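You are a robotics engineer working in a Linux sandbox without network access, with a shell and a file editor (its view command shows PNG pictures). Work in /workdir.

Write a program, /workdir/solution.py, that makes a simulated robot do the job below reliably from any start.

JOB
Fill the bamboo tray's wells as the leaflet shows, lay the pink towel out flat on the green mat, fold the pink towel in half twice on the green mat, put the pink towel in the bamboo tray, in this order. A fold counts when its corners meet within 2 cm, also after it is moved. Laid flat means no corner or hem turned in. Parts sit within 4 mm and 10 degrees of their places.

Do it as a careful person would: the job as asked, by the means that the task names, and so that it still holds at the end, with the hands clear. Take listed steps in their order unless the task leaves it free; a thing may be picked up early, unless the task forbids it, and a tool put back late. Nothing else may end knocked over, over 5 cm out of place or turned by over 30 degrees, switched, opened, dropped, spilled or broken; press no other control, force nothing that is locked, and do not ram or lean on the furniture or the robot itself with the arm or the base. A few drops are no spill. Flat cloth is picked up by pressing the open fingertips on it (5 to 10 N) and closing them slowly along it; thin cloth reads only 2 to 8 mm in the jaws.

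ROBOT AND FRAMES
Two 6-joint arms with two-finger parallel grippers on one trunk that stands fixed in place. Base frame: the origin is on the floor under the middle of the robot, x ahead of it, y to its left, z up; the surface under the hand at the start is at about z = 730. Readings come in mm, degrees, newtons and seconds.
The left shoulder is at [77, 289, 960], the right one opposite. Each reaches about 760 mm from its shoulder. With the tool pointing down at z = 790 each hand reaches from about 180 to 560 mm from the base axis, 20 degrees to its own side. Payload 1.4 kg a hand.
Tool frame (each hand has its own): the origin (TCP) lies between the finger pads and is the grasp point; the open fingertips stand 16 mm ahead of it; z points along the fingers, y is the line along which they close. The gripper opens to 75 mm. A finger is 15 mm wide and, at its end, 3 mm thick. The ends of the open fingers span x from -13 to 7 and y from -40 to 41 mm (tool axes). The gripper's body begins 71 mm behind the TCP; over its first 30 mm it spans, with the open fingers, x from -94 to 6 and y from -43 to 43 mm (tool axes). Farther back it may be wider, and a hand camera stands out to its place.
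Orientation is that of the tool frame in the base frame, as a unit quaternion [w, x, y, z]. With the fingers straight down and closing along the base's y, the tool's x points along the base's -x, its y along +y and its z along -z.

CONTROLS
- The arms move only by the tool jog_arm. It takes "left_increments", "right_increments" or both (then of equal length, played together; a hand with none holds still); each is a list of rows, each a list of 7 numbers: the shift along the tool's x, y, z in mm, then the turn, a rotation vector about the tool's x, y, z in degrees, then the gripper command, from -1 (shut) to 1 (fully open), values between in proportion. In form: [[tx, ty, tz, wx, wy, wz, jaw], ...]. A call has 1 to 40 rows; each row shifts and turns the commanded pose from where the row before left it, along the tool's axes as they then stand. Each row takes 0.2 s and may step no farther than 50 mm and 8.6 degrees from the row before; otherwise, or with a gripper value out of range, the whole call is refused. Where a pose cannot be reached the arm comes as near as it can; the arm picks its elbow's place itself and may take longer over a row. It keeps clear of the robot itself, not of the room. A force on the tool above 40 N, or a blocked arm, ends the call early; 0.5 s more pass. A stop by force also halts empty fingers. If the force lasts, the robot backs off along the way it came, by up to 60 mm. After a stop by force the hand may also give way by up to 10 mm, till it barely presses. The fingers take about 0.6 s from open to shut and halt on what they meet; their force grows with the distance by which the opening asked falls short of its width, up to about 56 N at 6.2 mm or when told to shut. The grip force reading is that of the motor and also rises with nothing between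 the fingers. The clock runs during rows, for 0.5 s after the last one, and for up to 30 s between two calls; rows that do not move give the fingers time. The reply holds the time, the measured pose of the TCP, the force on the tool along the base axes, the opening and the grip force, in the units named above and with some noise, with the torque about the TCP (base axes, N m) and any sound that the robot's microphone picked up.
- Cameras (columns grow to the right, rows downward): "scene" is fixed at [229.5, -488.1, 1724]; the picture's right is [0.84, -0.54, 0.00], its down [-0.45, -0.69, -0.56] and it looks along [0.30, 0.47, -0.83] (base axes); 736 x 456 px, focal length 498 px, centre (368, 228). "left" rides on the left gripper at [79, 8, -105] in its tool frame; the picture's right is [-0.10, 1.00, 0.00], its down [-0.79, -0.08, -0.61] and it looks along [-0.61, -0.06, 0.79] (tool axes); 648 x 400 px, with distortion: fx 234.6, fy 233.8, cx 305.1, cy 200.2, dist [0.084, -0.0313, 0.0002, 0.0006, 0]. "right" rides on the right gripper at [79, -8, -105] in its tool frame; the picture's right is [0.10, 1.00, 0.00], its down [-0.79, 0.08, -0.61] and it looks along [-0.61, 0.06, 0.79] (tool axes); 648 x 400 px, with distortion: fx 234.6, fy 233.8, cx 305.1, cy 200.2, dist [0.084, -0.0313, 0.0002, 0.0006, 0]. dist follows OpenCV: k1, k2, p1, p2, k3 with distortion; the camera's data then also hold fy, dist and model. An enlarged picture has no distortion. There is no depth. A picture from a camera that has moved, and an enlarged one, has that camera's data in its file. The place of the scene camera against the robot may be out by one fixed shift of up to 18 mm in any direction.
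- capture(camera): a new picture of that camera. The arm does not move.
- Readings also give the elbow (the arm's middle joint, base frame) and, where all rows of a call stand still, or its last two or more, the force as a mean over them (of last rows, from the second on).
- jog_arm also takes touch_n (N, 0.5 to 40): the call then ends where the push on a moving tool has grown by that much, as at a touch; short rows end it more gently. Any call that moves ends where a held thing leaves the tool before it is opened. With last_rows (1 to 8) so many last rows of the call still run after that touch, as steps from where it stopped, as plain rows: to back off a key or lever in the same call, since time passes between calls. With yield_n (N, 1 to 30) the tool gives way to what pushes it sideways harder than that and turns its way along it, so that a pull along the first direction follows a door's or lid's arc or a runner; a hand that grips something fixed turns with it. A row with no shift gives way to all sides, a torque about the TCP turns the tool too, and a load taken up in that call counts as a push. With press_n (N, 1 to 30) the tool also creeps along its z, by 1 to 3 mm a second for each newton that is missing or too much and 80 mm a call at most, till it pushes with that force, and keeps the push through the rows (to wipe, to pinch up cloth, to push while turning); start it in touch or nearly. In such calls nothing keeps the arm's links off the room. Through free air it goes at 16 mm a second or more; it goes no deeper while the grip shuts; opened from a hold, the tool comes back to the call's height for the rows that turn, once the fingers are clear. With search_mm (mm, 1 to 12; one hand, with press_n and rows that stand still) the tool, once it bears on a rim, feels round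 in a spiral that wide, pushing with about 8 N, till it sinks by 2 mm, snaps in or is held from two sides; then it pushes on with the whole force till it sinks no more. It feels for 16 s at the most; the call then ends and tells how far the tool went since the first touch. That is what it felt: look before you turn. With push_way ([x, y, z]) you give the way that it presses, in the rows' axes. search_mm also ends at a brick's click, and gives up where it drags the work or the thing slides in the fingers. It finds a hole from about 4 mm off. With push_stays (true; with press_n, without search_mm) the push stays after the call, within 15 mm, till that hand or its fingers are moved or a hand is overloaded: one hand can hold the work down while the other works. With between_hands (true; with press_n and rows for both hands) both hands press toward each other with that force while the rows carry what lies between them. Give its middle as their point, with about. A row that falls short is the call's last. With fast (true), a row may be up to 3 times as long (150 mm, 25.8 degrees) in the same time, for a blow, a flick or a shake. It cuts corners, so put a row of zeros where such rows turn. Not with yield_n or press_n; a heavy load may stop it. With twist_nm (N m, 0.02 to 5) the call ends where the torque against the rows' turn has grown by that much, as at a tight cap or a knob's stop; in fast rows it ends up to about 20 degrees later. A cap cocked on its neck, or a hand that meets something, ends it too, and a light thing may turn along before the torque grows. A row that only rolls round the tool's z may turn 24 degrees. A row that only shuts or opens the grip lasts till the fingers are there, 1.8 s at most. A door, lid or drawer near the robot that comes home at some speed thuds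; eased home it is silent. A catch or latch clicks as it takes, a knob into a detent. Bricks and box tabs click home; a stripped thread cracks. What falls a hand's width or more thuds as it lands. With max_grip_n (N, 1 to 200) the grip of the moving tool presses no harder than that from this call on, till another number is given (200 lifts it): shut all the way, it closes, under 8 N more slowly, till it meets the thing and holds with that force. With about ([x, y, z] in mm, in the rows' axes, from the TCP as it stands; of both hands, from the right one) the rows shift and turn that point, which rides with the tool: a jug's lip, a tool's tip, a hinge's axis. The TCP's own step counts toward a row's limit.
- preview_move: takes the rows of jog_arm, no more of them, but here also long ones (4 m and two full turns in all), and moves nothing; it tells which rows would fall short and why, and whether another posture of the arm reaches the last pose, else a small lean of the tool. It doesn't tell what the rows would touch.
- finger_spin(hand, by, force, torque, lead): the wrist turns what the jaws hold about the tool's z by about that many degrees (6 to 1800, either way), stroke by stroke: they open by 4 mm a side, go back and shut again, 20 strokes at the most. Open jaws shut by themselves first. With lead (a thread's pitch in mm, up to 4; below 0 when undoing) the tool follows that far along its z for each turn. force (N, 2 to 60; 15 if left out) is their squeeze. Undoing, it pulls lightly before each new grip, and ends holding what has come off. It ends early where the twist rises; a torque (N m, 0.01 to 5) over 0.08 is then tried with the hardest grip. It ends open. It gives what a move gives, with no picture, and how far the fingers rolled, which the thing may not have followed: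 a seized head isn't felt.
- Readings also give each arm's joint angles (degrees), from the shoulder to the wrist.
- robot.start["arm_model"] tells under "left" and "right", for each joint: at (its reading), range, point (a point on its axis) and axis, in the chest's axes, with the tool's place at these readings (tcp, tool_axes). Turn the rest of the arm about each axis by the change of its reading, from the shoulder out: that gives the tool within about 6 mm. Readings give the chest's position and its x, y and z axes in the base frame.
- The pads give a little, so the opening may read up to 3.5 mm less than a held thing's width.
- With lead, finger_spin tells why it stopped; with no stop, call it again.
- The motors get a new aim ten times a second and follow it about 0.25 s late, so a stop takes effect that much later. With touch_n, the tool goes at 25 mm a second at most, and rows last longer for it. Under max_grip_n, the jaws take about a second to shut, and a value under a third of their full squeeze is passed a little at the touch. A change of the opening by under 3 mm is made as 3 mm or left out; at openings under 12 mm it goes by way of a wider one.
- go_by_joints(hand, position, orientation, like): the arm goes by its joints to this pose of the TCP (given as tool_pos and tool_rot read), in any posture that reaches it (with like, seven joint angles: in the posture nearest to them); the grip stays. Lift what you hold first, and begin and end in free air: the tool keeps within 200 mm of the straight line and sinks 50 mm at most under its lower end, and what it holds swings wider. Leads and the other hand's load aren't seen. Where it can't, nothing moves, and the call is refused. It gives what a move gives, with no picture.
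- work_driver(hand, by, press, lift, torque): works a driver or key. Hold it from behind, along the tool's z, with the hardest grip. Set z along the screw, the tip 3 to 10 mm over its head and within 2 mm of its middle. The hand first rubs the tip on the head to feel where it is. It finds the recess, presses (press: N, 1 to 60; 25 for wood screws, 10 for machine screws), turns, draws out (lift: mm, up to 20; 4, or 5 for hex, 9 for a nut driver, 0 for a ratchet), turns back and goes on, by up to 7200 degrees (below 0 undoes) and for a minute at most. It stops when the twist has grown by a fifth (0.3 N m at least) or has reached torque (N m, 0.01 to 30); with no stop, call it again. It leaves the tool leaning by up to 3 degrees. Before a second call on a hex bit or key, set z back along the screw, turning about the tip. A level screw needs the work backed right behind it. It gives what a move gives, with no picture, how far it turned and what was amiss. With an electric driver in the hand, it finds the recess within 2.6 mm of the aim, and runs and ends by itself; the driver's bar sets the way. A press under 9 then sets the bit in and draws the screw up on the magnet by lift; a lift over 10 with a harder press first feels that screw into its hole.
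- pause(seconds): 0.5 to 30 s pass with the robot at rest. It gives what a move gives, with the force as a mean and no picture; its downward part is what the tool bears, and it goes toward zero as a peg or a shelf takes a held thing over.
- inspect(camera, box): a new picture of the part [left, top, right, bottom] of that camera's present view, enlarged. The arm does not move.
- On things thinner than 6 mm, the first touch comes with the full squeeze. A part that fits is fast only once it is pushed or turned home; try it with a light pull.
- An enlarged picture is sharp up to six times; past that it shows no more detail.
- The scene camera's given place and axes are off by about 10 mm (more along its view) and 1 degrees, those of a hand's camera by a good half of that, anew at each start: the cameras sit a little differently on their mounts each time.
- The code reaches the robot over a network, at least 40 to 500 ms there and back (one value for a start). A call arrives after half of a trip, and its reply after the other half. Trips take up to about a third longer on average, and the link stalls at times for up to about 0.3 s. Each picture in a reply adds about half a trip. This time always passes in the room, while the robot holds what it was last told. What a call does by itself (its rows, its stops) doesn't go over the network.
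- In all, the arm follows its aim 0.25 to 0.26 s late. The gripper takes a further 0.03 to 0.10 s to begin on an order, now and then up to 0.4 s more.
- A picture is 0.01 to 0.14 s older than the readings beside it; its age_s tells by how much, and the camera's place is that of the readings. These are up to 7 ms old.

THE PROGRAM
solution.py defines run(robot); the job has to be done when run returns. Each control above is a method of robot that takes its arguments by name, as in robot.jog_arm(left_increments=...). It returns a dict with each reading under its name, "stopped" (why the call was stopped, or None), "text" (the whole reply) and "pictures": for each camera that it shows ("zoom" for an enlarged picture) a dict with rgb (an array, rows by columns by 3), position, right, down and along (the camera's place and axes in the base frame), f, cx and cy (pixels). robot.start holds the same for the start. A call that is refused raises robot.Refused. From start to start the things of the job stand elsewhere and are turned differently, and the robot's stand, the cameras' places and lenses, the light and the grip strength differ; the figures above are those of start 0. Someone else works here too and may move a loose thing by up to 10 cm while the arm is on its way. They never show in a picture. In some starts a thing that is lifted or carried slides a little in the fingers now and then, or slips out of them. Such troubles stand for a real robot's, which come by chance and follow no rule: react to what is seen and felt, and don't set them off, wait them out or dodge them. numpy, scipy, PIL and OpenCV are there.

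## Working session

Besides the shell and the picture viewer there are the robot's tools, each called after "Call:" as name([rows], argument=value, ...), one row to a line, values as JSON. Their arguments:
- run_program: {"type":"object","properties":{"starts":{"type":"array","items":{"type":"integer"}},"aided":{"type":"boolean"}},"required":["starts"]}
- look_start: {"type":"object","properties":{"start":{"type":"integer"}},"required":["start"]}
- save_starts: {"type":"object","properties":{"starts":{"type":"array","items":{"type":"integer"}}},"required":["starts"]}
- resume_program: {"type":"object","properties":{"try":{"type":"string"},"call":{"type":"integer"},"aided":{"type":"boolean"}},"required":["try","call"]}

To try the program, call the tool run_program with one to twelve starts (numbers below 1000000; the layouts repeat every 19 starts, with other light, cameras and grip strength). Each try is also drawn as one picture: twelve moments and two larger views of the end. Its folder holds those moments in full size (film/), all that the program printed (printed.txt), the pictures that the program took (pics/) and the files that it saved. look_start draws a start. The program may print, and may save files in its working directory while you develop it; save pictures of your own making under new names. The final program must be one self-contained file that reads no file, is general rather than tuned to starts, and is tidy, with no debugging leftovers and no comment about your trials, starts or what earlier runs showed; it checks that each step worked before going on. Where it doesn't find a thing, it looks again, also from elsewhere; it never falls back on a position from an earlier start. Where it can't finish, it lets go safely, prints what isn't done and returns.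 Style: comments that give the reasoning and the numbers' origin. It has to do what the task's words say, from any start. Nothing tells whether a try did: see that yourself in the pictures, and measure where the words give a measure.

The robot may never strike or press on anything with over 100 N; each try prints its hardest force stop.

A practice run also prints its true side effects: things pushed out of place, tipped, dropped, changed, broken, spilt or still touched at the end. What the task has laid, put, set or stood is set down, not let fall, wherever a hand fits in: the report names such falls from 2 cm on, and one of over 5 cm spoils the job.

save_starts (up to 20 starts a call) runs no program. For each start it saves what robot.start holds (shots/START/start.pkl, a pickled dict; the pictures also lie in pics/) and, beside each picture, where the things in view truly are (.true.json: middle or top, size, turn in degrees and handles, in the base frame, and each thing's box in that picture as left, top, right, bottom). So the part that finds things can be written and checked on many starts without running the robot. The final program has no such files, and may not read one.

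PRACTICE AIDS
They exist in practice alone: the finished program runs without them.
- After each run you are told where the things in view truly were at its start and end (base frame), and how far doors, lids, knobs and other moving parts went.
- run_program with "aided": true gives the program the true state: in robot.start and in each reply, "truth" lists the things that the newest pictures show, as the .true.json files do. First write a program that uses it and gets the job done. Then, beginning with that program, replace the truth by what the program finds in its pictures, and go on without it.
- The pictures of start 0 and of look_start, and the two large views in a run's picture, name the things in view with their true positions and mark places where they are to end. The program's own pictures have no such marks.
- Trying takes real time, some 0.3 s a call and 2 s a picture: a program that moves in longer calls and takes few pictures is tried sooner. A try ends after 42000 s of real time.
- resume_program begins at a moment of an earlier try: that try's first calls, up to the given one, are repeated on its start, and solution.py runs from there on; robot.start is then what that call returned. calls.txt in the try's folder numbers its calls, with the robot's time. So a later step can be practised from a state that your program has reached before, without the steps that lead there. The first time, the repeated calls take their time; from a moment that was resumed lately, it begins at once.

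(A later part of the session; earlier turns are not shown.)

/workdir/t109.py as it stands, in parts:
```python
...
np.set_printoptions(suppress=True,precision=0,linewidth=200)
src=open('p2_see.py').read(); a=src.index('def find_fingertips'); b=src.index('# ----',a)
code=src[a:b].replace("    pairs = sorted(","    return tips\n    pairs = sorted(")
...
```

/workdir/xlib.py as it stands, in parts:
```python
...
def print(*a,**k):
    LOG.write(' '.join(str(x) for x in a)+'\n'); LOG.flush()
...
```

```bash
cd /workdir && sed -n 401,900p p6_cloth.py
```

```text
        rig, middle, options = self.rig, cloth.outline.mean(0), []
        # Where the mat lies far off, the tip goes nearer its edge, to keep the heap's far end in reach.
        inset = np.clip(170 - from_base(work, middle)[0], min(40, 340 - work[0]), 120)
        for tip, (hand, side) in itertools.product(cloth.tips(), (("right", -1), ("left", -1), ("left", 1))):
            goal = tow_goal(rig, hand, tip.point, work, side, inset)
            cost = (3 * (tip.blunt + tip.angle) + 10 * (tip.point[0] + self._doubt(tip))
                    + max(0, 340 - length(goal - tip.point))**2 / 300 + 25 * (hand == "left")
                    + 25 * (side > 0) - 70 * unit(goal - tip.point) @ unit(tip.point - middle))
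            if not near_other(hand, tip.point):
                options += [(cost + plan.cost / 2, tip, plan, goal)
                            for plan in (plan_tip(rig, hand, tip, outward) for outward in (False, True))]
        cost, tip, plan, goal = min(options, key=lambda option: option[0], default=[math.inf] * 4)
        if cost == math.inf:
            return False
        note("TOW", plan.hand, plan.point, goal, bearing(-plan.axes[:, 0]))  # DEV
        rig.travel({other(plan.hand): rest_pose(other(plan.hand))})
        if pinch_tip(rig, cloth, tip, plan, (40, 56)) and raise_cloth(rig, [plan.hand], 40):
            self.towed = True
            tow(rig, plan.hand, goal, work)
        else:
            self.missed.append(tip.point)
        return True

    def _fetch(self, cloth, work):
        """Where no corner can be got at, as in the tray, the towel is taken by any point that is
        at least 15 mm inside its outline."""
        rig, middle, outline = self.rig, cloth.outline.mean(0), np.float32(cloth.outline[:, :2])
        points = [middle] + [middle + part * (edge - middle)
                             for edge in cloth.outline[::30] for part in (0.4, 0.8)]
        plan = min((plan_pinch(rig, hand, point, bearing(point - ARM_BASE[hand]), 60)
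                    for point in points for hand in HANDS if not near_other(hand, point)
                    and cv2.pointPolygonTest(outline, point[:2].tolist(), True) > 15),
                   key=lambda plan: plan.cost + self._doubt(plan), default=None)
        if plan is None or plan.cost == math.inf:
            raise Trouble("no hand can reach the towel")
        note("FETCH", plan.hand, plan.point)  # DEV
        rig.travel({other(plan.hand): rest_pose(other(plan.hand))})
        if any(pinch(rig, cloth, plan._replace(point=plan.point + 3 * LAYER * Z), opening, 9, 200)
               for opening in (38, 54, 74)):
            lay_anew(rig, plan.hand, middle, work)
        else:
            self.missed.append(plan.point)


# ---------------------------------------------------------------------------------------------
# Folding it and putting it away
# ---------------------------------------------------------------------------------------------

# The second fold leaves the outer layer 17 mm short of the inner one at the end that it turns over.
# So that the two pairs of corners share that, the first fold sets its top layer about 4 mm to the
# left: the jaws close askew by this many degrees, and so join the halves that far apart.
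SKEW = 6


def fold_along(rig, cloth, sheet, work):
    """The first fold. Each hand pinches the middle of a short hem; lifted, the halves hang side by
    side, and they are laid down away from the robot. False if the hands cannot reach the hems."""
    def middle(picture, point):
        """An error here counts twice in the fold, so the hem is measured again from close by."""
        ends = [hem_seen(picture, rig.calibration.mat, point, side * sheet.across, 8) for side in (1, -1)]
        note("HEM", [end and (end[0] - point) @ sheet.across for end in ends])  # DEV
        whole = all(ends) and abs(length(ends[0][0] - ends[1][0]) - TOWEL_SHORT) < 16
        return (ends[0][0] + ends[1][0]) / 2 if whole else point, 0

    # A hand turns from that only if it cannot reach otherwise.
    plans = [min((plan_pinch(rig, hand, end - 14 * SIDE[hand] * sheet.along,
                             bearing(-SIDE[hand] * sheet.along) + SKEW, leeway)
                  for leeway in (0, 10, 20)), key=lambda plan: plan.cost == math.inf)
             for hand, end in zip(HANDS, sheet.corners.mean(1)[::-1])]
    if max(plan.cost for plan in plans) == math.inf:
        return False
    rig.travel({"right": rest_pose("right")})
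    if all(pinch(rig, cloth, plan, 50, 8, 260, middle) for plan in plans):
        span = length((tip_of(rig, "left") - tip_of(rig, "right"))[:2])

        def way(*stages):
            return {hand: [(to_base(work, (u, SIDE[hand] * span / 2, MAT_Z + z)),
                            leaning(attitude(work[2] - 90 * SIDE[hand]), -toward(work[2]), lean))
                           for u, z, lean in stages] for hand in HANDS}

        # The hems graze the mat at first, so that they trail instead of curling under. The top
        # layer is on the inside of the bend at the jaws and gains 9 mm there; leaning lessens that.
        if (raise_cloth(rig, HANDS, 40) and raise_cloth(rig, HANDS, 160)
                and bring(rig, way((-22, 153, 30)), 110, rest=3)
                and dev_hang(rig)  # DEV
                and bring(rig, way((-7, 132, 30), (64, 102, 30), (106, 61, 30), (132, 37, 30),
                                   (150, 17, 32)), 110, rest=1)):
            dev_f1(rig, "down")  # DEV
            let_go(rig, HANDS, 40)
    return True


# The pinch for the second fold: its distance from the strip's end and from its open side, and the
# opening. Four millimetres nearer the end, the ridge would run across the whole strip and part the
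# layers; six farther in, the flap beyond the jaws would be too heavy to unroll when it is let go.
# With six less of opening, the lower layer would often stay behind.
FLAP_INSET, FLAP_SIDE, FLAP_OPENING = 34, 60, 54


def fold_across(rig, cloth, strip):
    """The second fold. The left hand pinches a ridge across both layers at the strip's right end
    and turns that end over onto the left one. False if it cannot reach."""
    def inside(corner, hem, inset):
        return corner + FLAP_SIDE * hem + inset * np.cross(Z, hem)

    def aim(picture, point):
        corner, hem = corner_seen(picture, mat, strip.corners[0, 0] + point - plan.point,
                                  -strip.along, hems[0])
        note("AIM", (inside(corner, hem, FLAP_INSET) - point) @ np.stack([strip.along, strip.across]).T, wrap(bearing(hem) - bearing(hems[0])))  # DEV
        return inside(corner, hem, FLAP_INSET), wrap(bearing(hem) - bearing(hems[0]))

    # The strip is a little bowed, so each end is reckoned from its own hem.
    mat, hems = rig.calibration.mat, unit(strip.corners[:, 1] - strip.corners[:, 0])
    plan = plan_pinch(rig, "left", inside(strip.corners[0, 0], hems[0], FLAP_INSET), bearing(hems[0]))
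    if plan.cost == math.inf:
        return False
    rig.travel({"right": rest_pose("right")})
    if not pinch(rig, cloth, plan, FLAP_OPENING, 10, 200, aim):
        return True
    start, axes = at_height(tip_of(rig, "left"), MAT_Z), rig.pose("left")[1]

    def way(corner, hem, *stages):
        """Let go, the ridge and the flap beyond it unroll: by 60 mm if 369 mm of the strip lie between
        the jaws and its left end, and by the more, the less there is. The farther the hand leans
        over, the less the two layers part; 55 degrees is all that the gripper's body allows."""
        spare = np.clip(369 - (corner - start) @ strip.along, -12, 15)
        goal = inside(corner, hem, -60 - 0.7 * spare) - 0.25 * spare * hem
        note("SPARE", spare)  # DEV
        return [(start + part * (goal - start) + z * Z,
                 leaning(attitude(bearing(heading), pitch), np.cross(heading, Z), lean))
                for part, z, pitch, lean in stages for heading in [(1 - part) * -axes[:, 0] + part * hem]]

    # Two layers read 6 mm or more in the jaws, and one 4 mm; then the end is put back.
    if not (bring(rig, {"left": [(start + 12 * strip.along + 35 * Z, axes)]}, 70) and rig.width["left"] > 5):
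        note("BACK", rig.width["left"])  # DEV
        carry(rig, {"left": [(start - 5 * strip.along + 15 * Z, axes)]}, 90)
        return True
    # The pinch drags the strip by 10 to 25 mm, so its left end is measured again half way, with the
    # camera tipped back toward it. Once the flap lies on the strip, a pull would move the whole packet.
    corner = strip.corners[1, 0] + start - plan.point - 15 * strip.along
    if bring(rig, {"left": way(corner, hems[1], (0.2, 88, 0, 0), (0.58, 108, -12, 0))}, 100, rest=2):
        guess = corner  # DEV
        corner, hem = corner_seen(rig.look("left"), mat, corner, strip.along, hems[1])
        dev_end(rig, strip, guess, corner, wrap(bearing(hem) - bearing(hems[1])))  # DEV
        if bring(rig, {"left": way(corner, hem, (0.5, 112, 0, 48), (0.75, 82, 0, 55), (0.9, 52, 0, 55),
                                   (0.99, 36, 0, 55))}, 100, rest=1):
            dev_look(rig, "low", strip.along)  # DEV
            if bring(rig, {"left": way(corner, hem, (1, 23, 0, 55))}, 40, rest=1):
                let_go(rig, ["left"])
                dev_look(rig, "unrolled", strip.along)  # DEV
    return True


def unfold(rig, cloth, packet, work):
    """Undoes both folds as far as one hand can, be the packet on the mat or in the tray. It takes
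    the top layer alone by its hem, lifts it till the towel hangs, and lays it down leftward. That
    leaves a long hem on top. False if neither hand can."""
    # Both fingertips bear on the top layer even if it is 2 cm short.
    point = packet.corners[1, 0] + 70 * packet.across - 40 * packet.along
    plan = min((plan_pinch(rig, hand, point, bearing(packet.across) + half, 20)
                for hand in HANDS for half in (0, 180) if not near_other(hand, point)),
               key=lambda plan: plan.cost + 25 * (plan.hand == "right") + 25 * (
                   plan.cost < math.inf and plan.axes[:, 0] @ packet.across > 0))
    if plan.cost == math.inf:
        return False
    hand = plan.hand
    rig.travel({other(hand): rest_pose(other(hand))})
    for opening in (30, 35, 28, 42):
        if (pinch(rig, cloth, plan._replace(point=at_height(point, cloth.z)), opening, 7, 200)
                and rig.width[hand] < 5.5):
            break
        release(rig)
    else:
        return False
    note("UNDO w", rig.width[hand], hand)  # DEV
    lay_anew(rig, hand, packet.corners[0].mean(0), work)
    return True


# The packet is pinched this far off its middle, toward the side with the four corners; any farther
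# from the jaws, the lowest of them would droop and be turned under when it is laid down.
OFF_MIDDLE = 13


def plan_packet(rig, hems, along):
    """The packet is taken by its four hems, which keeps its corners together; by its crease it
    would fan open. One fingertip bears on top of it and the other, by a lean of 12 degrees, on the
    mat 5 mm before the hems. The hand faces the corners, which keeps the top one in sight of the
    others. Gives the pinch, and the headings of the packet, hems first, as it lies and as it is to
    lie in the tray; they count on from each other the way the wrist can turn."""
    point, tray, options = hems - 32 * along + OFF_MIDDLE * np.cross(Z, along), rig.calibration.tray, []
    for end in (90, -90):
        plans, headings = [], []
        for at, angle in ((point, bearing(along)), (to_base(tray, (0, -26, 0)), tray[2] + end)):
            plans.append(plan_pinch(rig, "right", at, angle + 90, lean=-12 * toward(angle)))
            radial = bearing(at - ARM_BASE["right"])
            headings.append(radial + wrap(angle + 90 - radial) - 90)
        # The crease, which is let down first, had better hang at the end away from the parts.
        options.append((plans[0].cost + min(plans[1].cost, 60) / 2 + 20 * (end < 0), plans[0], *headings))
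    return min(options, key=lambda option: option[0])[1:]


def slide_packet(rig, packet, work):
    """The left hand presses its open fingertips on the packet and slides it within the right hand's
    reach, turning it till its hems face that arm. Cloth clings to cloth more than to the mat, so the
    layers move as one, except that the top one gives way toward the crease. So the packet never
    goes crease first: it goes sideways from the table's edge, turns, and only then goes right."""
    turned = wrap(-120 - bearing(packet.along))
    for y in range(130, 300, 15):
        way = vec(work[0] + 150, y, MAT_Z) - packet.middle
        stages = [(packet.middle + way * (ramp(part, 0, 0.4), ramp(part, 0.4, 1), 0), part * turned)
                  for part in np.linspace(0, 1, 6)]
        if tray_gap(rig, np.vstack([circle(place, 130, 16)[:, 0] for place, _ in stages])) > 5:
            break

    def poses(heading, z):
        return [tip_pose(place + z * Z, attitude(heading + angle)) for place, angle in stages]

    heading = max(range(-180, 180, 15), key=lambda h: min(rig.room("left", *pose) for pose in poses(h, 15)))
    rig.travel({"left": poses(heading, HOVER)[0], "right": rest_pose("right")}, {"left": FULL_OPENING})
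    rig.move({"left": poses(heading, 4 * LAYER + 10)[:1]}, 120)
    press_down(rig, "left", 3, [FULL_OPENING] * 8)
    note("SLIDE", stages[-1], heading, tip_of(rig, "left"))  # DEV
    rig.move({"left": poses(heading, tip_of(rig, "left")[2] - MAT_Z)[1:]}, 130, press_n=3)
    note("SLID", tip_of(rig, "left"), rig.reply["left_ft_force"])  # DEV
    rig.shift({"left": 90 * Z}, 120)
    return stages[-1][0], turn(Z * turned) @ packet.along, True


def carry_packet(rig, cloth, packet, plan, first, last):
    """Lifts the packet till it hangs clear of the parts, and lays it into the tray crease first."""
    def stage(crease, heading, ahead, z, lean=12):
        """Hanging, the packet swings its crease under the jaws and a little beyond."""
        aside = OFF_MIDDLE * (1.3 * ahead / 155 - 0.3)
        return (at_height(crease + ahead * toward(heading) + aside * toward(heading + 90), MAT_Z + z),
                leaning(attitude(heading + 90), -toward(heading), lean))

    # Four layers in a ridge read 12 to 16 mm, and settle to 10.3 or more as they hang. With less,
    # the lowest is not held, and ends up hidden some centimetres short of the others.
    rig.travel({"left": rest_pose("left")})
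    dev_quad("before", packet.along)  # DEV
    if not pinch(rig, cloth, plan, 74, 8, 200):
        return packet.middle, packet.along, True
    if rig.width["right"] < 11.4 or not raise_cloth(rig, ["right"], 35):
        return packet.middle, packet.along, False
    # The middle of the tray's floor is at v = -26. The fingertips end 155 mm from the crease.
    goal = to_base(rig.calibration.tray, (0, -26, MAT_Z))
    start, end = packet.corners[0].mean(0), goal - 106 * toward(last)
    way = [stage(start, first, 140, 90), stage(start, first, 90, 155), stage(start, first, 50, 215)]
    way += [stage(start + part * (end - start), first + part * (last - first), 50 * (1 - part), 240)
            for part in (0.2, 0.4, 0.6, 0.8, 1)]
    # The crease meets the floor on the second stage, and the rest is paid out from there.
    laying = (10, 175), (40, 140, -18), (85, 105, -18), (133, 60, -18), (155, 27)
    if not (bring(rig, {"right": way}, 130, rest=3)
            and bring(rig, {"right": [stage(end, last, *place) for place in laying]}, 100, rest=1)):
        return goal, toward(last), False
    whole = rig.width["right"] > 10.1
    note("W", rig.width["right"])  # DEV
    let_go(rig, ["right"], 54)
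    dev_look(rig, "free", toward(last), "right")  # DEV
    return goal, toward(last), whole


def in_tray(rig, cloth):
    u, v, _ = from_base(rig.calibration.tray, cloth.outline).T
    note("INTRAY", u.min(), u.max(), v.min(), v.max())  # DEV
    return max(abs(u).max() - TRAY_HALF[0], -v.min() - TRAY_HALF[1], v.max() - RACK_FROM_V - 10) < 20


def put_away(rig, cloth, packet, work):
    """Takes the packet into the tray, or else within reach of the hand that can. Gives where its
    middle is then, the way from its crease to its hems, and whether its layers have stayed together."""
    plan, *headings = plan_packet(rig, packet.corners[1].mean(0), packet.along)
    note("PUT", plan.cost, *headings)  # DEV
    if plan.cost > 20:
        return slide_packet(rig, packet, work)
    return carry_packet(rig, cloth, packet, plan, *headings)


MOST_APART = 19  # the job's 2 cm, less what the measure may be out
# Going round both folds sets the top corner back by 8 mm at least. Where less shows, it covers others.
LEAST_APART = 7.5
MOST_MOVES = 90
MOST_MOVES = 24  # DEV


def is_neat(rig, cloth, sheet, folds):
    """A closer check of a towel on the mat whose outline is about right for so many folds."""
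    if folds == 0:  # a pleat shortens it and kinks a hem, even where all four corners lie out
        return (sheet.lengths.min() > 395 and sheet.lengths.mean() > 406 and sheet.widths.min() > 264
                and sheet.waviness < 7.5)
    if folds == 1:
        return all(corners_apart(rig, sheet, MAT_Z, 0, 2, end) < MOST_APART - 3 for end in (0, 1))
    # Upper layers that overhang hide the lower corners, but they make the packet longer than its 215 mm.
    return (sheet.lengths[0] < 222 and not shows_flap(cloth, sheet)
            and corners_apart(rig, sheet, MAT_Z, LEAST_APART) < MOST_APART)


def fold_towel(rig, expected):
    """Lays the towel out, folds it twice and puts it in the tray; gives how far apart its corners
    are there. It is looked at after every move, and its outline tells whether to go on, to try that
    move again, or to undo the folds and begin anew."""
    # Bounds of the long and the short sides and of a corner's gap after each step. A fold that is
    # 2 cm off makes the outline 1 cm larger. The loose ones tell a poor fold from a heap.
    shapes = (((390, 430), (258, 290), 13), ((385, 430), (122, 158), 18), ((185, 240), (122, 175), 30))
    loose_packet = (160, 270), (100, 200), 50
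    done, folds, way = 0, 0, Y  # steps that have worked; folds made, well or poorly
    spreader = Spreader(rig)
    for hand in HANDS:  # told only to shut, the jaws often halt on the ridge with a fifth of that
        rig.grip({hand: FULL_OPENING}, max_grip_n=50)
    for moves_left in range(MOST_MOVES, 0, -1):
        cloth = see_towel(rig, expected, 2**folds)
        sheet, work = Sheet(cloth, way), work_frame(rig)
        dev_sheet(rig, done, cloth, sheet)  # DEV
        hurry = moves_left < 10  # starting anew takes up to ten moves
        hurry = hurry and MOST_MOVES > 40  # DEV
        if done == 3:
            view_tray(rig)
        if done == 3 and tray_gap(rig, [sheet.middle]) == 0:
            apart = corners_apart(rig, sheet, TRAY_FLOOR_Z, LEAST_APART)
            print(f"In the tray, the corners are {apart:.0f} mm apart." if apart < math.inf
                  else "In the tray, not all corners can be seen.")
            if in_tray(rig, cloth) and (apart < MOST_APART or hurry):
                return apart
            done = 0
        elif done < 3 and sheet.measures(*shapes[done]) and (hurry or is_neat(rig, cloth, sheet, done)):
            if done == 0: note("FLAT")  # DEV
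            print(("The towel lies flat.", "It is folded once.", "It is folded twice.")[done])
            done, spreader = done + 1, Spreader(rig)
        elif done and not sheet.measures(*shapes[done - 1]):
            done = 0
        expected, way = footprint(work), Y
        try:
            if done == 3:
                middle, way, whole = put_away(rig, cloth, sheet, work)
                done, expected = 3 if whole or hurry else 0, circle(middle, 130, 12)[:, 0]
            elif done == 2 and fold_across(rig, cloth, sheet):
                folds, expected = 2, circle(sheet.middle + 100 * sheet.along, 130, 12)[:, 0]
            elif done == 1 and fold_along(rig, cloth, sheet, work):
                folds, expected = 1, expected[:28] + 25 * toward(work[2])
            elif folds and sheet.measures(*loose_packet) and unfold(rig, cloth, sheet, work):
                done, folds, expected = 0, 1, expected[:28]
            else:
                spreader.move(cloth, work, folds == 1)
                done = folds = 0
        except Trouble as trouble:
            print(f"A move was broken off ({trouble}); the next look shows what has come of it.")
            note("TROUBLE", trouble)  # DEV
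        release(rig)
    raise Trouble("the towel does not come to lie as it should")
```

```bash
cd /workdir && cp solution.py /tmp/cur.py && python3 - <<'E'
import re,ast,tokenize,io
# print all comments and docstrings in p2,p4,p5 with line numbers
for p in ['p2_see.py','p4_parts.py','p5_towel.py']:
    src=open(p).read(); print('=====',p)
    out=[]
    for t in tokenize.generate_tokens(io.StringIO(src).readline):
        if t.type==tokenize.COMMENT and not t.string.startswith('# DEV') and not t.string.startswith('# ---'): out.append((t.start[0],t.string))
        if t.type==tokenize.STRING and t.string.startswith('"""'): out.append((t.start[0],re.sub(r'\s+',' ',t.string)))
    for n,s in out: print(n,s)
E
```

```text
===== p2_see.py
4 # Pictures and colours
7 # Hulls in tool axes that hold a shut finger and the gripper's body as its own camera sees them.
14 """A picture, with the best known place and axes (right, down, along) of its camera."""
27 """Pixels of the points; what is behind or far beside the camera lands off the picture."""
32 # the polynomial folds beyond
40 """Colours at an array of pixels (two leading axes); black off the picture."""
48 """The pixels that the hand's own fingers and body may cover at this opening."""
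58 """ln(R/G), ln(B/G) and brightness. The ratios hardly change with the light: about (-0.3, -0.07) on the mat, (0.25, -0.5) on bamboo, (0.4, 0.13) on the towel and (0, -0.06) on the table, each give or take 0.08. The 6 added tames the grain in dark places."""
95 """A laxer is_wood for places known to be on the tray, whose varnish may glare."""
110 """Searches along each outward normal, `reach` pixels either way, for the sharpest step whose two sides suit `border`. Gives which were found and how far out, to a part of a pixel."""
126 """Pixels and outward unit normals of outline rows (point, tangent, inward direction)."""
135 """A grid on the table. Rows run along x and columns along y."""
149 """For each colour test, its share of the votes that all the tests get in a cell. The robot's own black parts pass no test, so what they hide counts for nothing."""
156 """The (x, y, yaw) at which a pattern fits best, and its score in square millimetres. `layers` pairs a map with a function of (u, v) that weighs it around that place."""
177 # The mat and the tray, as measured in enlarged pictures. The tray's frame has u along the row of
178 # wells, from the first to the square one, and v from its middle toward the wells.
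183 # the rack is the strip with the wells
211 """From outside a wall its foot bounds the tray in the picture, from inside its top does."""
237 # all that the arms could reach, and the mat beyond it
241 """The rectangle that holds all the green and has bare table just outside. Dark floor is grainy and may pass for green here and there, so specks are opened away."""
260 """The tray's rectangle: bamboo within, mat or table around. Which end has the wells is left open."""
278 """The foot of the standing leaflet: mat before it, and beyond it (+u) paper instead."""
291 """Pixels of the two open fingertips in pictures of one and the same part of a hand camera's view. The fingers stay put while the room moves, so only they are dark and grey in all of them. Too low a threshold loses a lit finger and too high a one adds shadows to it; a true tip stays where it is over many thresholds. Gives the possible pairs, the steadiest first."""
317 # Calibration. The readings are degrees off and the cameras sit up to 2 cm off their places, so
318 # one Kalman filter follows these errors together with the mat and the tray. Every picture adds
319 # the edges it shows.
323 # Per hand: joint offsets, the camera's shift and turn on its mount, and the joints' play at
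324 # the latest picture. The spreads are those that fitting many views of the mat gives.
328 # The corner of an open fingertip that shows uppermost in the hand's camera, in tool axes.
333 # out of all pictures until it is found
335 # a filled well's rim is hidden
361 """A Picture from a hand's camera, with the joint angles that its stated place implies."""
370 """Gives the picture the camera and tool pose that the state implies."""
377 """Starts a part of the state afresh, with no ties to the rest."""
384 """The tray is light, so since the last picture it may have been nudged by this much."""
388 """A measure of the picture and its derivatives by the state."""
403 """Places the camera on its mount so that the fingertips show where they were seen."""
408 # 0.4 mm at the fingertips' distance
414 # chance gives that once in 2000 times
420 """The outline points found in the picture within `widest` pixels of where the state puts them: which outline each is on, how far off it is, how far it was sought, and its slopes."""
436 # Never more than 60 mm away, or the leaflet's foot would pass for the mat's far edge.
439 # The wells look alike, so they wait until the search cannot stray to the next one.
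450 """Fits the outlines of the mat, the tray and the wells to whole pictures, and keeps what that teaches if it is plausible. Gives how many points of each outline fitted. One picture is fitted finely; several at once are for a start from afar, and share one play."""
457 # Neighbouring points err together, hence 1.5 pixels a point though each is good to 0.2.
463 # points far off (shadows, things in front) count little
===== p4_parts.py
4 # Seeing the parts. They are known by their bodies' colours, since glare can bleach their tops.
29 """Purple to pink, as the bamboo's glow makes the block's sides."""
39 # In the leaflet's order, which is also that of the wells. `levels` are (height above the foot,
40 # radius) of slices that have the part's colour, and `width` is that of its top. It is gripped at
41 # the height `hold` with the force `grip`: a bottle by its cap, the fingertips ending 4 mm or more
42 # above its shoulder, and the block low and firmly, so that a push on its foot cannot tilt it.
53 """The height of what a part would stand on here: the mat, the tray's floor or a well's."""
61 """Roughly where the part's foot is, within `radius` of a place, and how well that fits, up to 1: its colour in all of its slices, and not in a ring around the first of them. The leaflet's pictures have these colours too, so places outside the tray count less, and so do those at which a look from close by has `missed` the part."""
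79 # Glaring wood is milky too, but has no spot that outshines three quarters of what is
80 # 12 mm around it. The nail oil's white cap has one, over a yellow body.
86 # unlike the towel it is clearly purple on top
101 """The middle and turn of a part's top in an enlarged picture, within `reach` of a guess at the right height, and its outline's contrast: 0.5 or more for a true top. The outline goes where the colour steps across each of its eight pieces and not along them; the root of each step is taken so that no single strong edge can win."""
111 # steps count alike in light and in shadow
141 """Points and tangents, five to a piece, of the level edges that a hand's camera sees on a part in its jaws; the foot is the origin and x points to the camera. The first set tells best where the part is along the pads, the second how far it has slid."""
144 # the near edge of its foot; the far edge of its top
147 # The rim of the glass foot and the cap's lower end; with them, the white ring on its top.
154 """For each piece of five points, the root of how much more the colour changes across it than along it, in 1.2 mm. For the block only purple counts, as the rack's edges run beside its own."""
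156 # a held part is about 160 mm from the camera
178 """A picture of the tray from above. If the tray isn't where it was, it is found anew."""
192 """The feet of all five parts; those in `seated` are in their wells. At least so many views are taken, and more until every other part has been seen."""
210 # Filling the wells
213 # the middle of the pads, which goes on a part's axis
214 # under a carried part: more than it can slide before it leaves the fingers
215 # Outer corners of a finger (x, thickness, z in tool axes), which widens like a wedge from its end.
231 """The least distance between the fingers and upright cylinders (foot, radius, height)."""
238 """The hand, its axes at the part, and its turn on the way to the well. The part stays upright, so one pitch has to reach both places; and it is turned no more than it must be."""
246 # A part that could not be made out from close by is approached from another side.
265 """Places for a carried part's foot up to the front of its well. It goes round the others just above the tray's floor, and over them only if it must."""
290 """Looks at a part close before the open hand, and gives its foot and its turn; None if it or the tray has been moved away, or if it doesn't stand upright."""
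298 # The dot on a cap has the body's colour and may pass for a body that stands farther off, so
299 # the top is also sought where the part was seen before.
309 """Lets the hand creep straight down till it presses with that force, a row for each opening."""
314 # holds all of a gripped part
318 """A part that a hand has just gripped where it stood; the pads have centred and squared it."""
326 # A bottle's faint edges tell its place about as well as the look before the grip did.
336 """Finds how far the part's edges lie off along a way (in the axes of part_edges) and takes that into account, unless it is less than `least`."""
352 """Follows what has happened to the lifted part: it may slide, and the soft block may also tilt, which moves its foot along the pads. False if the part has slipped out."""
370 """pose() for a foot that is to keep CARRY_GAP off the ground. What the part has already slid is taken from that gap, since the arm may not reach any higher."""
376 # foam reads thinner the harder it is held
381 """Grips a part by its top. Gives it as Held, with the heading that it needs at its well; None if it was not where it had been seen."""
404 # A finger that met the cap first would tip the bottle, so the hand is centred once more.
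416 """Brings the foot down to the mouth of its well, `along` mm off in the pads' direction. Coming down in steps takes out what friction has left, on the side where it will stay."""
432 """Lowers the held part into its well, aiming by pictures of the rack. True once it is in. A bottle has 1.5 mm all round and its rounded foot finds the way from 1 mm more; the pads centre it between them but not along them, so if it lands on the rim it is tried a step farther along. The block has only 1 mm and a sharp edge, but is held firmly enough to feel its way in."""
466 """Opens by 4 mm a side, which keeps the fingers off the next well's part, and rises clear."""
475 """One try at taking a part to its well; it ends with the hands empty and above the parts. True if the part is then seen standing in its well."""
491 # back to where it stood, to be gripped afresh
513 # In a single view glare may pass for the white base coat, and parts may hide others.
===== p5_towel.py
4 # Seeing the towel
7 # measured on the towel lying flat
8 # what each layer adds to the folded towel's height
22 """Masks of the points that show the towel's pink, bare ground, glare on the mat (which only the towel is bright enough for), and anything at all."""
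28 # blurred edges are pale too, but thin
34 """Where a picture from close by shows the towel to end `outward` of a point on it, and which way is truly outward there. A line is fitted to its edge over `spread` mm to either side; where that edge is hidden, the result is None."""
42 # What follows the edge may be too shadowed to tell, but it must not be the hand itself.
51 """Measures a corner that is known to about a centimetre. Its hem runs the way `hem` and faces `outward`. Gives the corner and that way anew, or as they were if an edge is hidden."""
62 """A closed line, smoothed a little and with its points `step` apart."""
70 """The towel's footprint at the height z: what some picture shows pink and none shows bare, so that several views carve away what a heap's height adds to each."""
90 """Where the outline comes to a point, judged over 30 mm to either side. `blunt` is the angle over 10 mm: about 110 degrees for a true corner, and more for a rounded fold."""
99 # a notch is no tip
103 # A corner that lies out has two straight hems, 80 mm long at least, at a right angle.
112 """How far off a picture from close by shows the outline around a point to be, the nearest parts counting most; None if no shift within 25 mm of the expected one makes it fit."""
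129 """The four sides that fit a Cloth's outline best; dragging bows a hem by a centimetre, so long sides are parabolas. `along` is the direction of the longer two that is nearest to a given way; `across` points to the right of it. corners[a][b] is at the end -along (a = 0) or +along (a = 1), and on the side -across or +across."""
161 # A corner that is turned in leaves a gap between the outline and where its sides meet.
165 """Whether both long and both short sides lie within these bounds and no corner is missing."""
172 """Pairs of tips, the left one first, by how likely they are the ends of a long hem: about as far apart as that hem is long, with the outline running straight from one to the other, and best of all square corners whose sides point at each other. A likely pair scores over -50."""
192 """Looks at the towel where it is expected, from at least two sides and until all of its outline has been seen. If it is not there, the whole mat is searched."""
212 """The step in log brightness from row to row where one layer ends on another. A shadow's edge is as steep blurred as it is unblurred, and so drops out of the difference."""
214 # glare leaves green unsaturated the longest
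219 """Whether an edge runs across a quarter of the packet's top, as that of an end does which lies turned back. Such an edge steps by 0.025 a millimetre or more, and the weave by 0.01."""
233 """The corner of a folded towel's top layer, among a grid of points whose rows and columns run out toward its two hemmed sides. It is the innermost point from which a sharp edge runs back along both for 16 mm. None if there is none."""
243 # A point votes fully where its step is three standard deviations of the weave's mottle.
258 """How far apart the corners are at this end of the folded towel, to about 1.5 mm. The top layer's corner is found by its edges; the others are where the outline comes to a point. Seen from a little outside, the hems stand out. Less than `least` is taken for a corner not seen."""
275 # The layers that stick out lie about half as high.
```

```bash
cd /workdir && cat ends.py && cat wells.py && ls runs | tail -15 && ls runs/$(ls runs | tail -1)
```

```text
import numpy as np,itertools
C={189:[[442,-87,740],[446,-83,745],[430,-86,756],[434,-96,738]],
190:[[535,-193,758],[539,-181,740],[550,-183,743],[548,-187,748]],
191:[[436,-76,742],[444,-76,750],[430,-81,756],[427,-83,738]],
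192:[[492,-285,743],[491,-283,752],[485,-289,758],[486,-292,738]],
193:[[531,-285,738],[532,-287,756],[546,-282,747],[538,-279,743]],
194:[[498,-326,743],[500,-328,749],[496,-316,756],[491,-323,738]],
195:[[596,-388,751],[597,-385,745],[591,-382,738],[590,-374,756]],
196:[[593,-282,749],[598,-281,744],[591,-288,738],[588,-288,757]],
197:[[516,-123,761],[521,-119,738],[527,-110,743],[528,-114,750]],
198:[[530,-220,746],[517,-223,744],[518,-214,738],[525,-212,759]],
199:[[485,-235,743],[488,-237,755],[480,-237,759],[482,-239,738]],
200:[[430,-178,742],[445,-179,750],[429,-181,758],[424,-183,738]]}
for s,c in C.items():
    c=np.array(c,float); o=np.argsort(c[:,2]); c=c[o]
    d=np.linalg.norm(c[:,None,:2]-c[None,:,:2],axis=-1); d3=np.linalg.norm(c[:,None]-c[None],axis=-1)
    print(s,'max xy %.1f'%d.max(),'| L1-L2 %.1f L3-L4 %.1f L1-L4 %.1f L2-L3 %.1f'%(d[0,1],d[2,3],d[0,3],d[1,2]),'| 3D max %.1f'%d3.max(),'L1-L4 %.1f'%d3[0,3],'to mean %.1f'%np.linalg.norm(c-c.mean(0),axis=1).max())
import numpy as np
U=np.array((-77.5,-37.5,2.5,42.5,80.7))
D={189:((350,-155,-90),[(486,-77,-90),(486,-118,-90),(487,-158,-94),(486,-197,-89),(486,-236,-90)]),
190:((450,-255,-90),[(587,-176,-88),(586,-217,-90),(585,-257,-90),(587,-297,-90),(585,-334,-90)]),
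191:((350,-155,-90),[(487,-76,-91),(486,-117,-90),(486,-157,-90),(487,-197,-90),(486,-235,-89)]),
192:((400,-355,-90),[(535,-278,-90),(535,-317,-90),(537,-357,-90),(537,-398,-90),(536,-436,-90)]),
193:((450,-355,-90),[(587,-277,-90),(587,-317,-90),(587,-357,-90),(585,-397,-92),(587,-436,-90)]),
194:((425,-244,-175),[(515,-373,-175),(474,-376,-175),(434,-380,-175),(396,-384,-175),(357,-386,-175)]),
195:((508,-296,-175),[(597,-426,-179),(556,-428,-175),(518,-432,-175),(478,-435,-176),(439,-439,-175)]),
196:((500,-355,-90),[(636,-277,-91),(635,-317,-90),(635,-357,-90),(637,-398,-90),(637,-435,-90)]),
197:((455,-206,-76),[(567,-98,-76),(577,-136,-75),(587,-175,-76),(598,-213,-77),(608,-250,-76)]),
198:((494,-111,161),[(524,-266,161),(487,-252,161),(448,-239,160),(409,-226,161),(375,-214,161)]),
199:((400,-305,-90),[(537,-227,-89),(537,-268,-90),(537,-307,-90),(537,-347,-90),(535,-385,-90)]),
200:((350,-255,-90),[(485,-178,-90),(486,-218,-90),(486,-258,-90),(487,-297,-93),(486,-335,-89)])}
for s,(t,p) in D.items():
    a=np.radians(t[2]); u=np.array([np.cos(a),np.sin(a)]); v=np.array([-u[1],u[0]]); p=np.array(p,float)
    print(s,'off %.1f mm'%np.linalg.norm(p[:,:2]-(t[:2]+U[:,None]*u+136*v),axis=1).max(),'turn',abs(p[:,2]-t[2]).max())
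111_start183
111_start185
111_start188
112_start189
112_start190
112_start191
112_start192
112_start193
112_start194
112_start195
112_start196
112_start197
112_start198
112_start199
112_start200
calls.txt
film
film.png
pics
printed.txt
solution.py
```

```bash
cd /workdir && for s in 189 190 191 192 193 194 195 196 197 198 199 200; do echo "== $s calls $(wc -l < runs/112_start$s/calls.txt) pics $(ls runs/112_start$s/pics/*.png 2>/dev/null | wc -l)"; tr '\n' '|' < runs/112_start$s/printed.txt | sed 's/The towel lies flat./F/g; s/It is folded once./1/g; s/It is folded twice./2/g; s/In the tray, the corners are/T/g; s/ mm apart.//g' | cut -c1-700; echo; done; grep -l -i refus runs/*/printed.txt 2>/dev/null | head
```

```text
== 189 calls 309 pics 109
F|1|2|T 17|The job is done.|

== 190 calls 2253 pics 471
F|1|F|1|2|F|1|F|1|2|T 19|F|1|F|1|F|1|2|T 21|F|1|2|F|1|2|T 20|F|1|2|T 19|The job is done.|

== 191 calls 335 pics 116
F|1|2|T 15|The job is done.|

== 192 calls 754 pics 187
F|1|F|1|2|T 8|The job is done.|

== 193 calls 627 pics 173
A move was broken off (the way is out of the left arm's reach); the next look shows what has come of it.|F|1|F|1|F|1|2|T 14|The job is done.|

== 194 calls 306 pics 108
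F|1|2|T 12|The job is done.|

== 195 calls 1049 pics 239
F|1|F|1|2|T 15|The job is done.|

== 196 calls 754 pics 195
F|1|2|F|1|F|1|F|1|2|T 13|The job is done.|

== 197 calls 437 pics 131
F|1|F|1|2|T 18|The job is done.|

== 198 calls 1044 pics 237
F|1|F|1|2|T 15|The job is done.|

== 199 calls 307 pics 108
F|1|2|T 9|The job is done.|

== 200 calls 313 pics 111
F|1|2|T 17|The job is done.|

runs/002_start4/printed.txt
runs/046_start15/printed.txt
```

```bash
cd /workdir && sed -n 185,300p p5_towel.py && sed -n 470,540p p4_parts.py
```

```text
        return score

    pairs = itertools.combinations(sorted(cloth.tips(), key=lambda tip: -tip.point[1]), 2)
    return sorted(((likelihood(pair), *pair) for pair in pairs), key=lambda entry: -entry[0])


def see_towel(rig, expected, layers=1):
    """Looks at the towel where it is expected, from at least two sides and until all of its
    outline has been seen. If it is not there, the whole mat is searched."""
    mat, pictures = rig.calibration.mat, []
    thirds = [to_base(mat, [(u - 60, v + dv, MAT_Z) for u in (-200, 0, 150) for dv in (-150, 150)])
              for v in (250, -250, 0)]
    for looks_left in range(6, -1, -1):
        pictures.append(look_over(rig, expected, pictures))
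        cloth = Cloth(pictures, rig.calibration.mat, MAT_Z + min(layers * LAYER - 1, 16))
        if cloth.area > 0.08 * TOWEL_LONG * TOWEL_SHORT:
            expected = cloth.outline[::15]
            heaped = layers == 1 and cloth.area < 0.4 * TOWEL_LONG * TOWEL_SHORT
            if (cloth.whole and len(pictures) >= 2 + heaped) or not looks_left:
                keep("cloth", pictures[-1], outline=cloth.outline, tips=[tuple(t)[1:] for t in cloth.tips()], area=cloth.area)  # DEV
                return cloth
        elif thirds:
            expected = thirds.pop(0)
    raise Trouble("the towel cannot be found")


def sharp_steps(rgb):
    """The step in log brightness from row to row where one layer ends on another. A shadow's edge
    is as steep blurred as it is unblurred, and so drops out of the difference."""
    light = np.log(rgb[..., 1] + 10)  # glare leaves green unsaturated the longest
    return np.subtract(*(ndimage.gaussian_filter(light, (blur, 3), (1, 0)) for blur in (1.2, 3)))


def shows_flap(cloth, sheet):
    """Whether an edge runs across a quarter of the packet's top, as that of an end does which lies
    turned back. Such an edge steps by 0.025 a millimetre or more, and the weave by 0.01."""
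    along, across = np.mgrid[-60:sheet.lengths.mean() / 2 - 28, -50:50][..., None]
    points = at_height(sheet.middle, MAT_Z + 4 * LAYER) + along * sheet.along + across * sheet.across
    for picture in cloth.pictures:
        rgb = picture.colours(points)
        seen = ndimage.binary_erosion((rgb.max(-1) > 1) & ~behind_beam(points, picture.place),
                                      iterations=12, border_value=1)
        if np.percentile(abs(sharp_steps(rgb) * seen).max(0), 75) > 0.017:
            return True
    return False


def find_top_corner(picture, points, cell):
    """The corner of a folded towel's top layer, among a grid of points whose rows and columns run out
    toward its two hemmed sides. It is the innermost point from which a sharp edge runs back along
    both for 16 mm. None if there is none."""
    rgb = picture.colours(points)
    cloth = (shows_towel(cv2.GaussianBlur(rgb, (0, 0), 1))
             & ndimage.binary_erosion(rgb.max(-1) > 1, iterations=8, border_value=1))
    if not cloth.any():
        return None
    arms, back = [], np.arange(round(16 / cell))
    for step, inside in ((sharp_steps(rgb), cloth), (sharp_steps(rgb.swapaxes(0, 1)), cloth.T)):
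        # A point votes fully where its step is three standard deviations of the weave's mottle.
        votes = np.clip(step / (4.5 * np.median(abs(step[inside])) + 1e-6), -1, 1) * np.roll(inside, 4, 0)
        lines = np.zeros((17, 2 * len(back) + 1, 2 * len(back) + 1))
        for line, slope in zip(lines, np.linspace(-0.3, 0.3, len(lines))):
            line[len(back) + np.int32(np.round(slope * back)), len(back) - back] = 1 / len(back)
        arms.append(np.max([abs(cv2.filter2D(votes, -1, line, borderType=cv2.BORDER_CONSTANT))
                            for line in lines], 0))
    found = np.minimum(arms[0], arms[1].T) > 0.8
    if not found.any():
        return None
    innermost = points[found][np.argmin(np.add(*np.nonzero(found)))]
    return points[found][length(points[found] - innermost) < 4.5].mean(0)


def corners_apart(rig, sheet, floor, least, layers=4, end=1):
    """How far apart the corners are at this end of the folded towel, to about 1.5 mm. The top
    layer's corner is found by its edges; the others are where the outline comes to a point. Seen
    from a little outside, the hems stand out. Less than `least` is taken for a corner not seen."""
    along = sheet.along if end else -sheet.along
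    outward = unit(along - sheet.across)
    middle = at_height(sheet.corners[end, 0] - 8 * outward, floor + layers * LAYER)
    out, aside = np.mgrid[-56:28:0.4, -56:28:0.4]
    points = middle + out[..., None] * along - aside[..., None] * sheet.across
    for away, up in ((30, 220), (50, 190), (0, 250), (75, 215)):
        whole = look_from(rig, middle + away * outward + up * Z, middle - 10 * outward)
        if whole is None:
            continue
        picture = rig.close_up(whole, points[::len(points) - 1, ::len(points) - 1].reshape(4, 3), 3)
        _KEPT[-1].update(tag="zT" if layers == 4 else "zS", along=along, across=sheet.across, floor=floor, corner=middle)  # DEV
        top = find_top_corner(picture, points, 0.4)
        if top is None:
            continue
        # The layers that stick out lie about half as high.
        beside, beyond = np.mgrid[-34:34:0.4, -25:50:0.25]
        rays = (top - layers / 2 * LAYER * Z + beside[..., None] * np.cross(outward, Z)
                + beyond[..., None] * outward)
        cloth = ndimage.binary_opening(shows_towel(cv2.GaussianBlur(picture.colours(rays), (0, 0), 1.5)),
                                       np.ones((3, 3)))
        labels = ndimage.label(cloth)[0]
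        ends = ((labels == labels[len(labels) // 2, 40]) * np.arange(labels.shape[1])).max(1)
        tips = signal.find_peaks(0.25 * ends, prominence=1)[0]
        corners = np.vstack([top, rays[tips, ends[tips]]])[:, :2]
        apart = length(corners[:, None] - corners).max()
        note("GAP" if layers == 4 else "SGAP", apart, "true", dev_true_gap(), away, whole.hand)  # DEV
        if apart >= least:
            return apart
    return math.inf
    rig.move({hand: [(above, axes)]}, 100)
    rig.grip({hand: 55}, rest=1)


def seat_part(rig, number, feet):
    """One try at taking a part to its well; it ends with the hands empty and above the parts.
    True if the part is then seen standing in its well."""
    taken = take_part(rig, number, feet)
    sunk = False
    if taken is not None:
        held, heading = taken
        start, hand = feet[number], held.hand
        way = way_to_well(rig.calibration.tray, start, number, feet[:number] + feet[number + 1:])
        stages = list(zip(way, np.linspace(held.heading, heading, len(way))))
        rig.move({hand: [held.carried(*stages[0])]}, 50, rest=1)
        if held.check():
            rig.move({hand: [held.carried(*stage) for stage in stages]}, 110)
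        try:
            sunk = held.is_there() and sink_part(rig, held, number, heading)
        except Trouble as trouble:
            print(f"The {held.part.name} is gripped anew ({trouble}).")
        if not sunk and held.is_there():  # back to where it stood, to be gripped afresh
            rig.move({hand: [held.carried(*stage) for stage in stages[::-1]]}, 80, rest=1)
            if held.check():
                rig.move({hand: [held.pose(start + 3 * Z, held.heading)]}, 40)
                press_down(rig, hand, 3, [0] * 8)
    for low in [hand for hand in HANDS if rig.pose(hand)[0][2] < PARTS_TOP + 35]:
        leave_part(rig, low, PARTS[number])
    if not sunk:
        return False
    rig.calibration.empty_wells.discard(number)
    picture = rig.look(hand)
    top = well_of(rig.calibration, number) + PART_HEIGHT * Z
    seen, _, contrast = fit_top(rig.close_up(picture, circle(top, 25, 8)[:, 0], 0), PARTS[number],
                                top, 7, [rig.calibration.tray[2]])
    note("seated?", seen - top, contrast)  # DEV
    return contrast > 0.4 and length(seen - top) < 5


def fill_wells(rig):
    seated = set()
    for number, part in enumerate(PARTS):
        for attempt in range(5):
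            # In a single view glare may pass for the white base coat, and parts may hide others.
            if seat_part(rig, number, find_parts(rig, seated, 1 if number and not attempt else 2)):
                seated.add(number)
                break
            rig.calibration.empty_wells.add(number)
        else:
            raise Trouble(f"the {part.name} does not go into its well")
```

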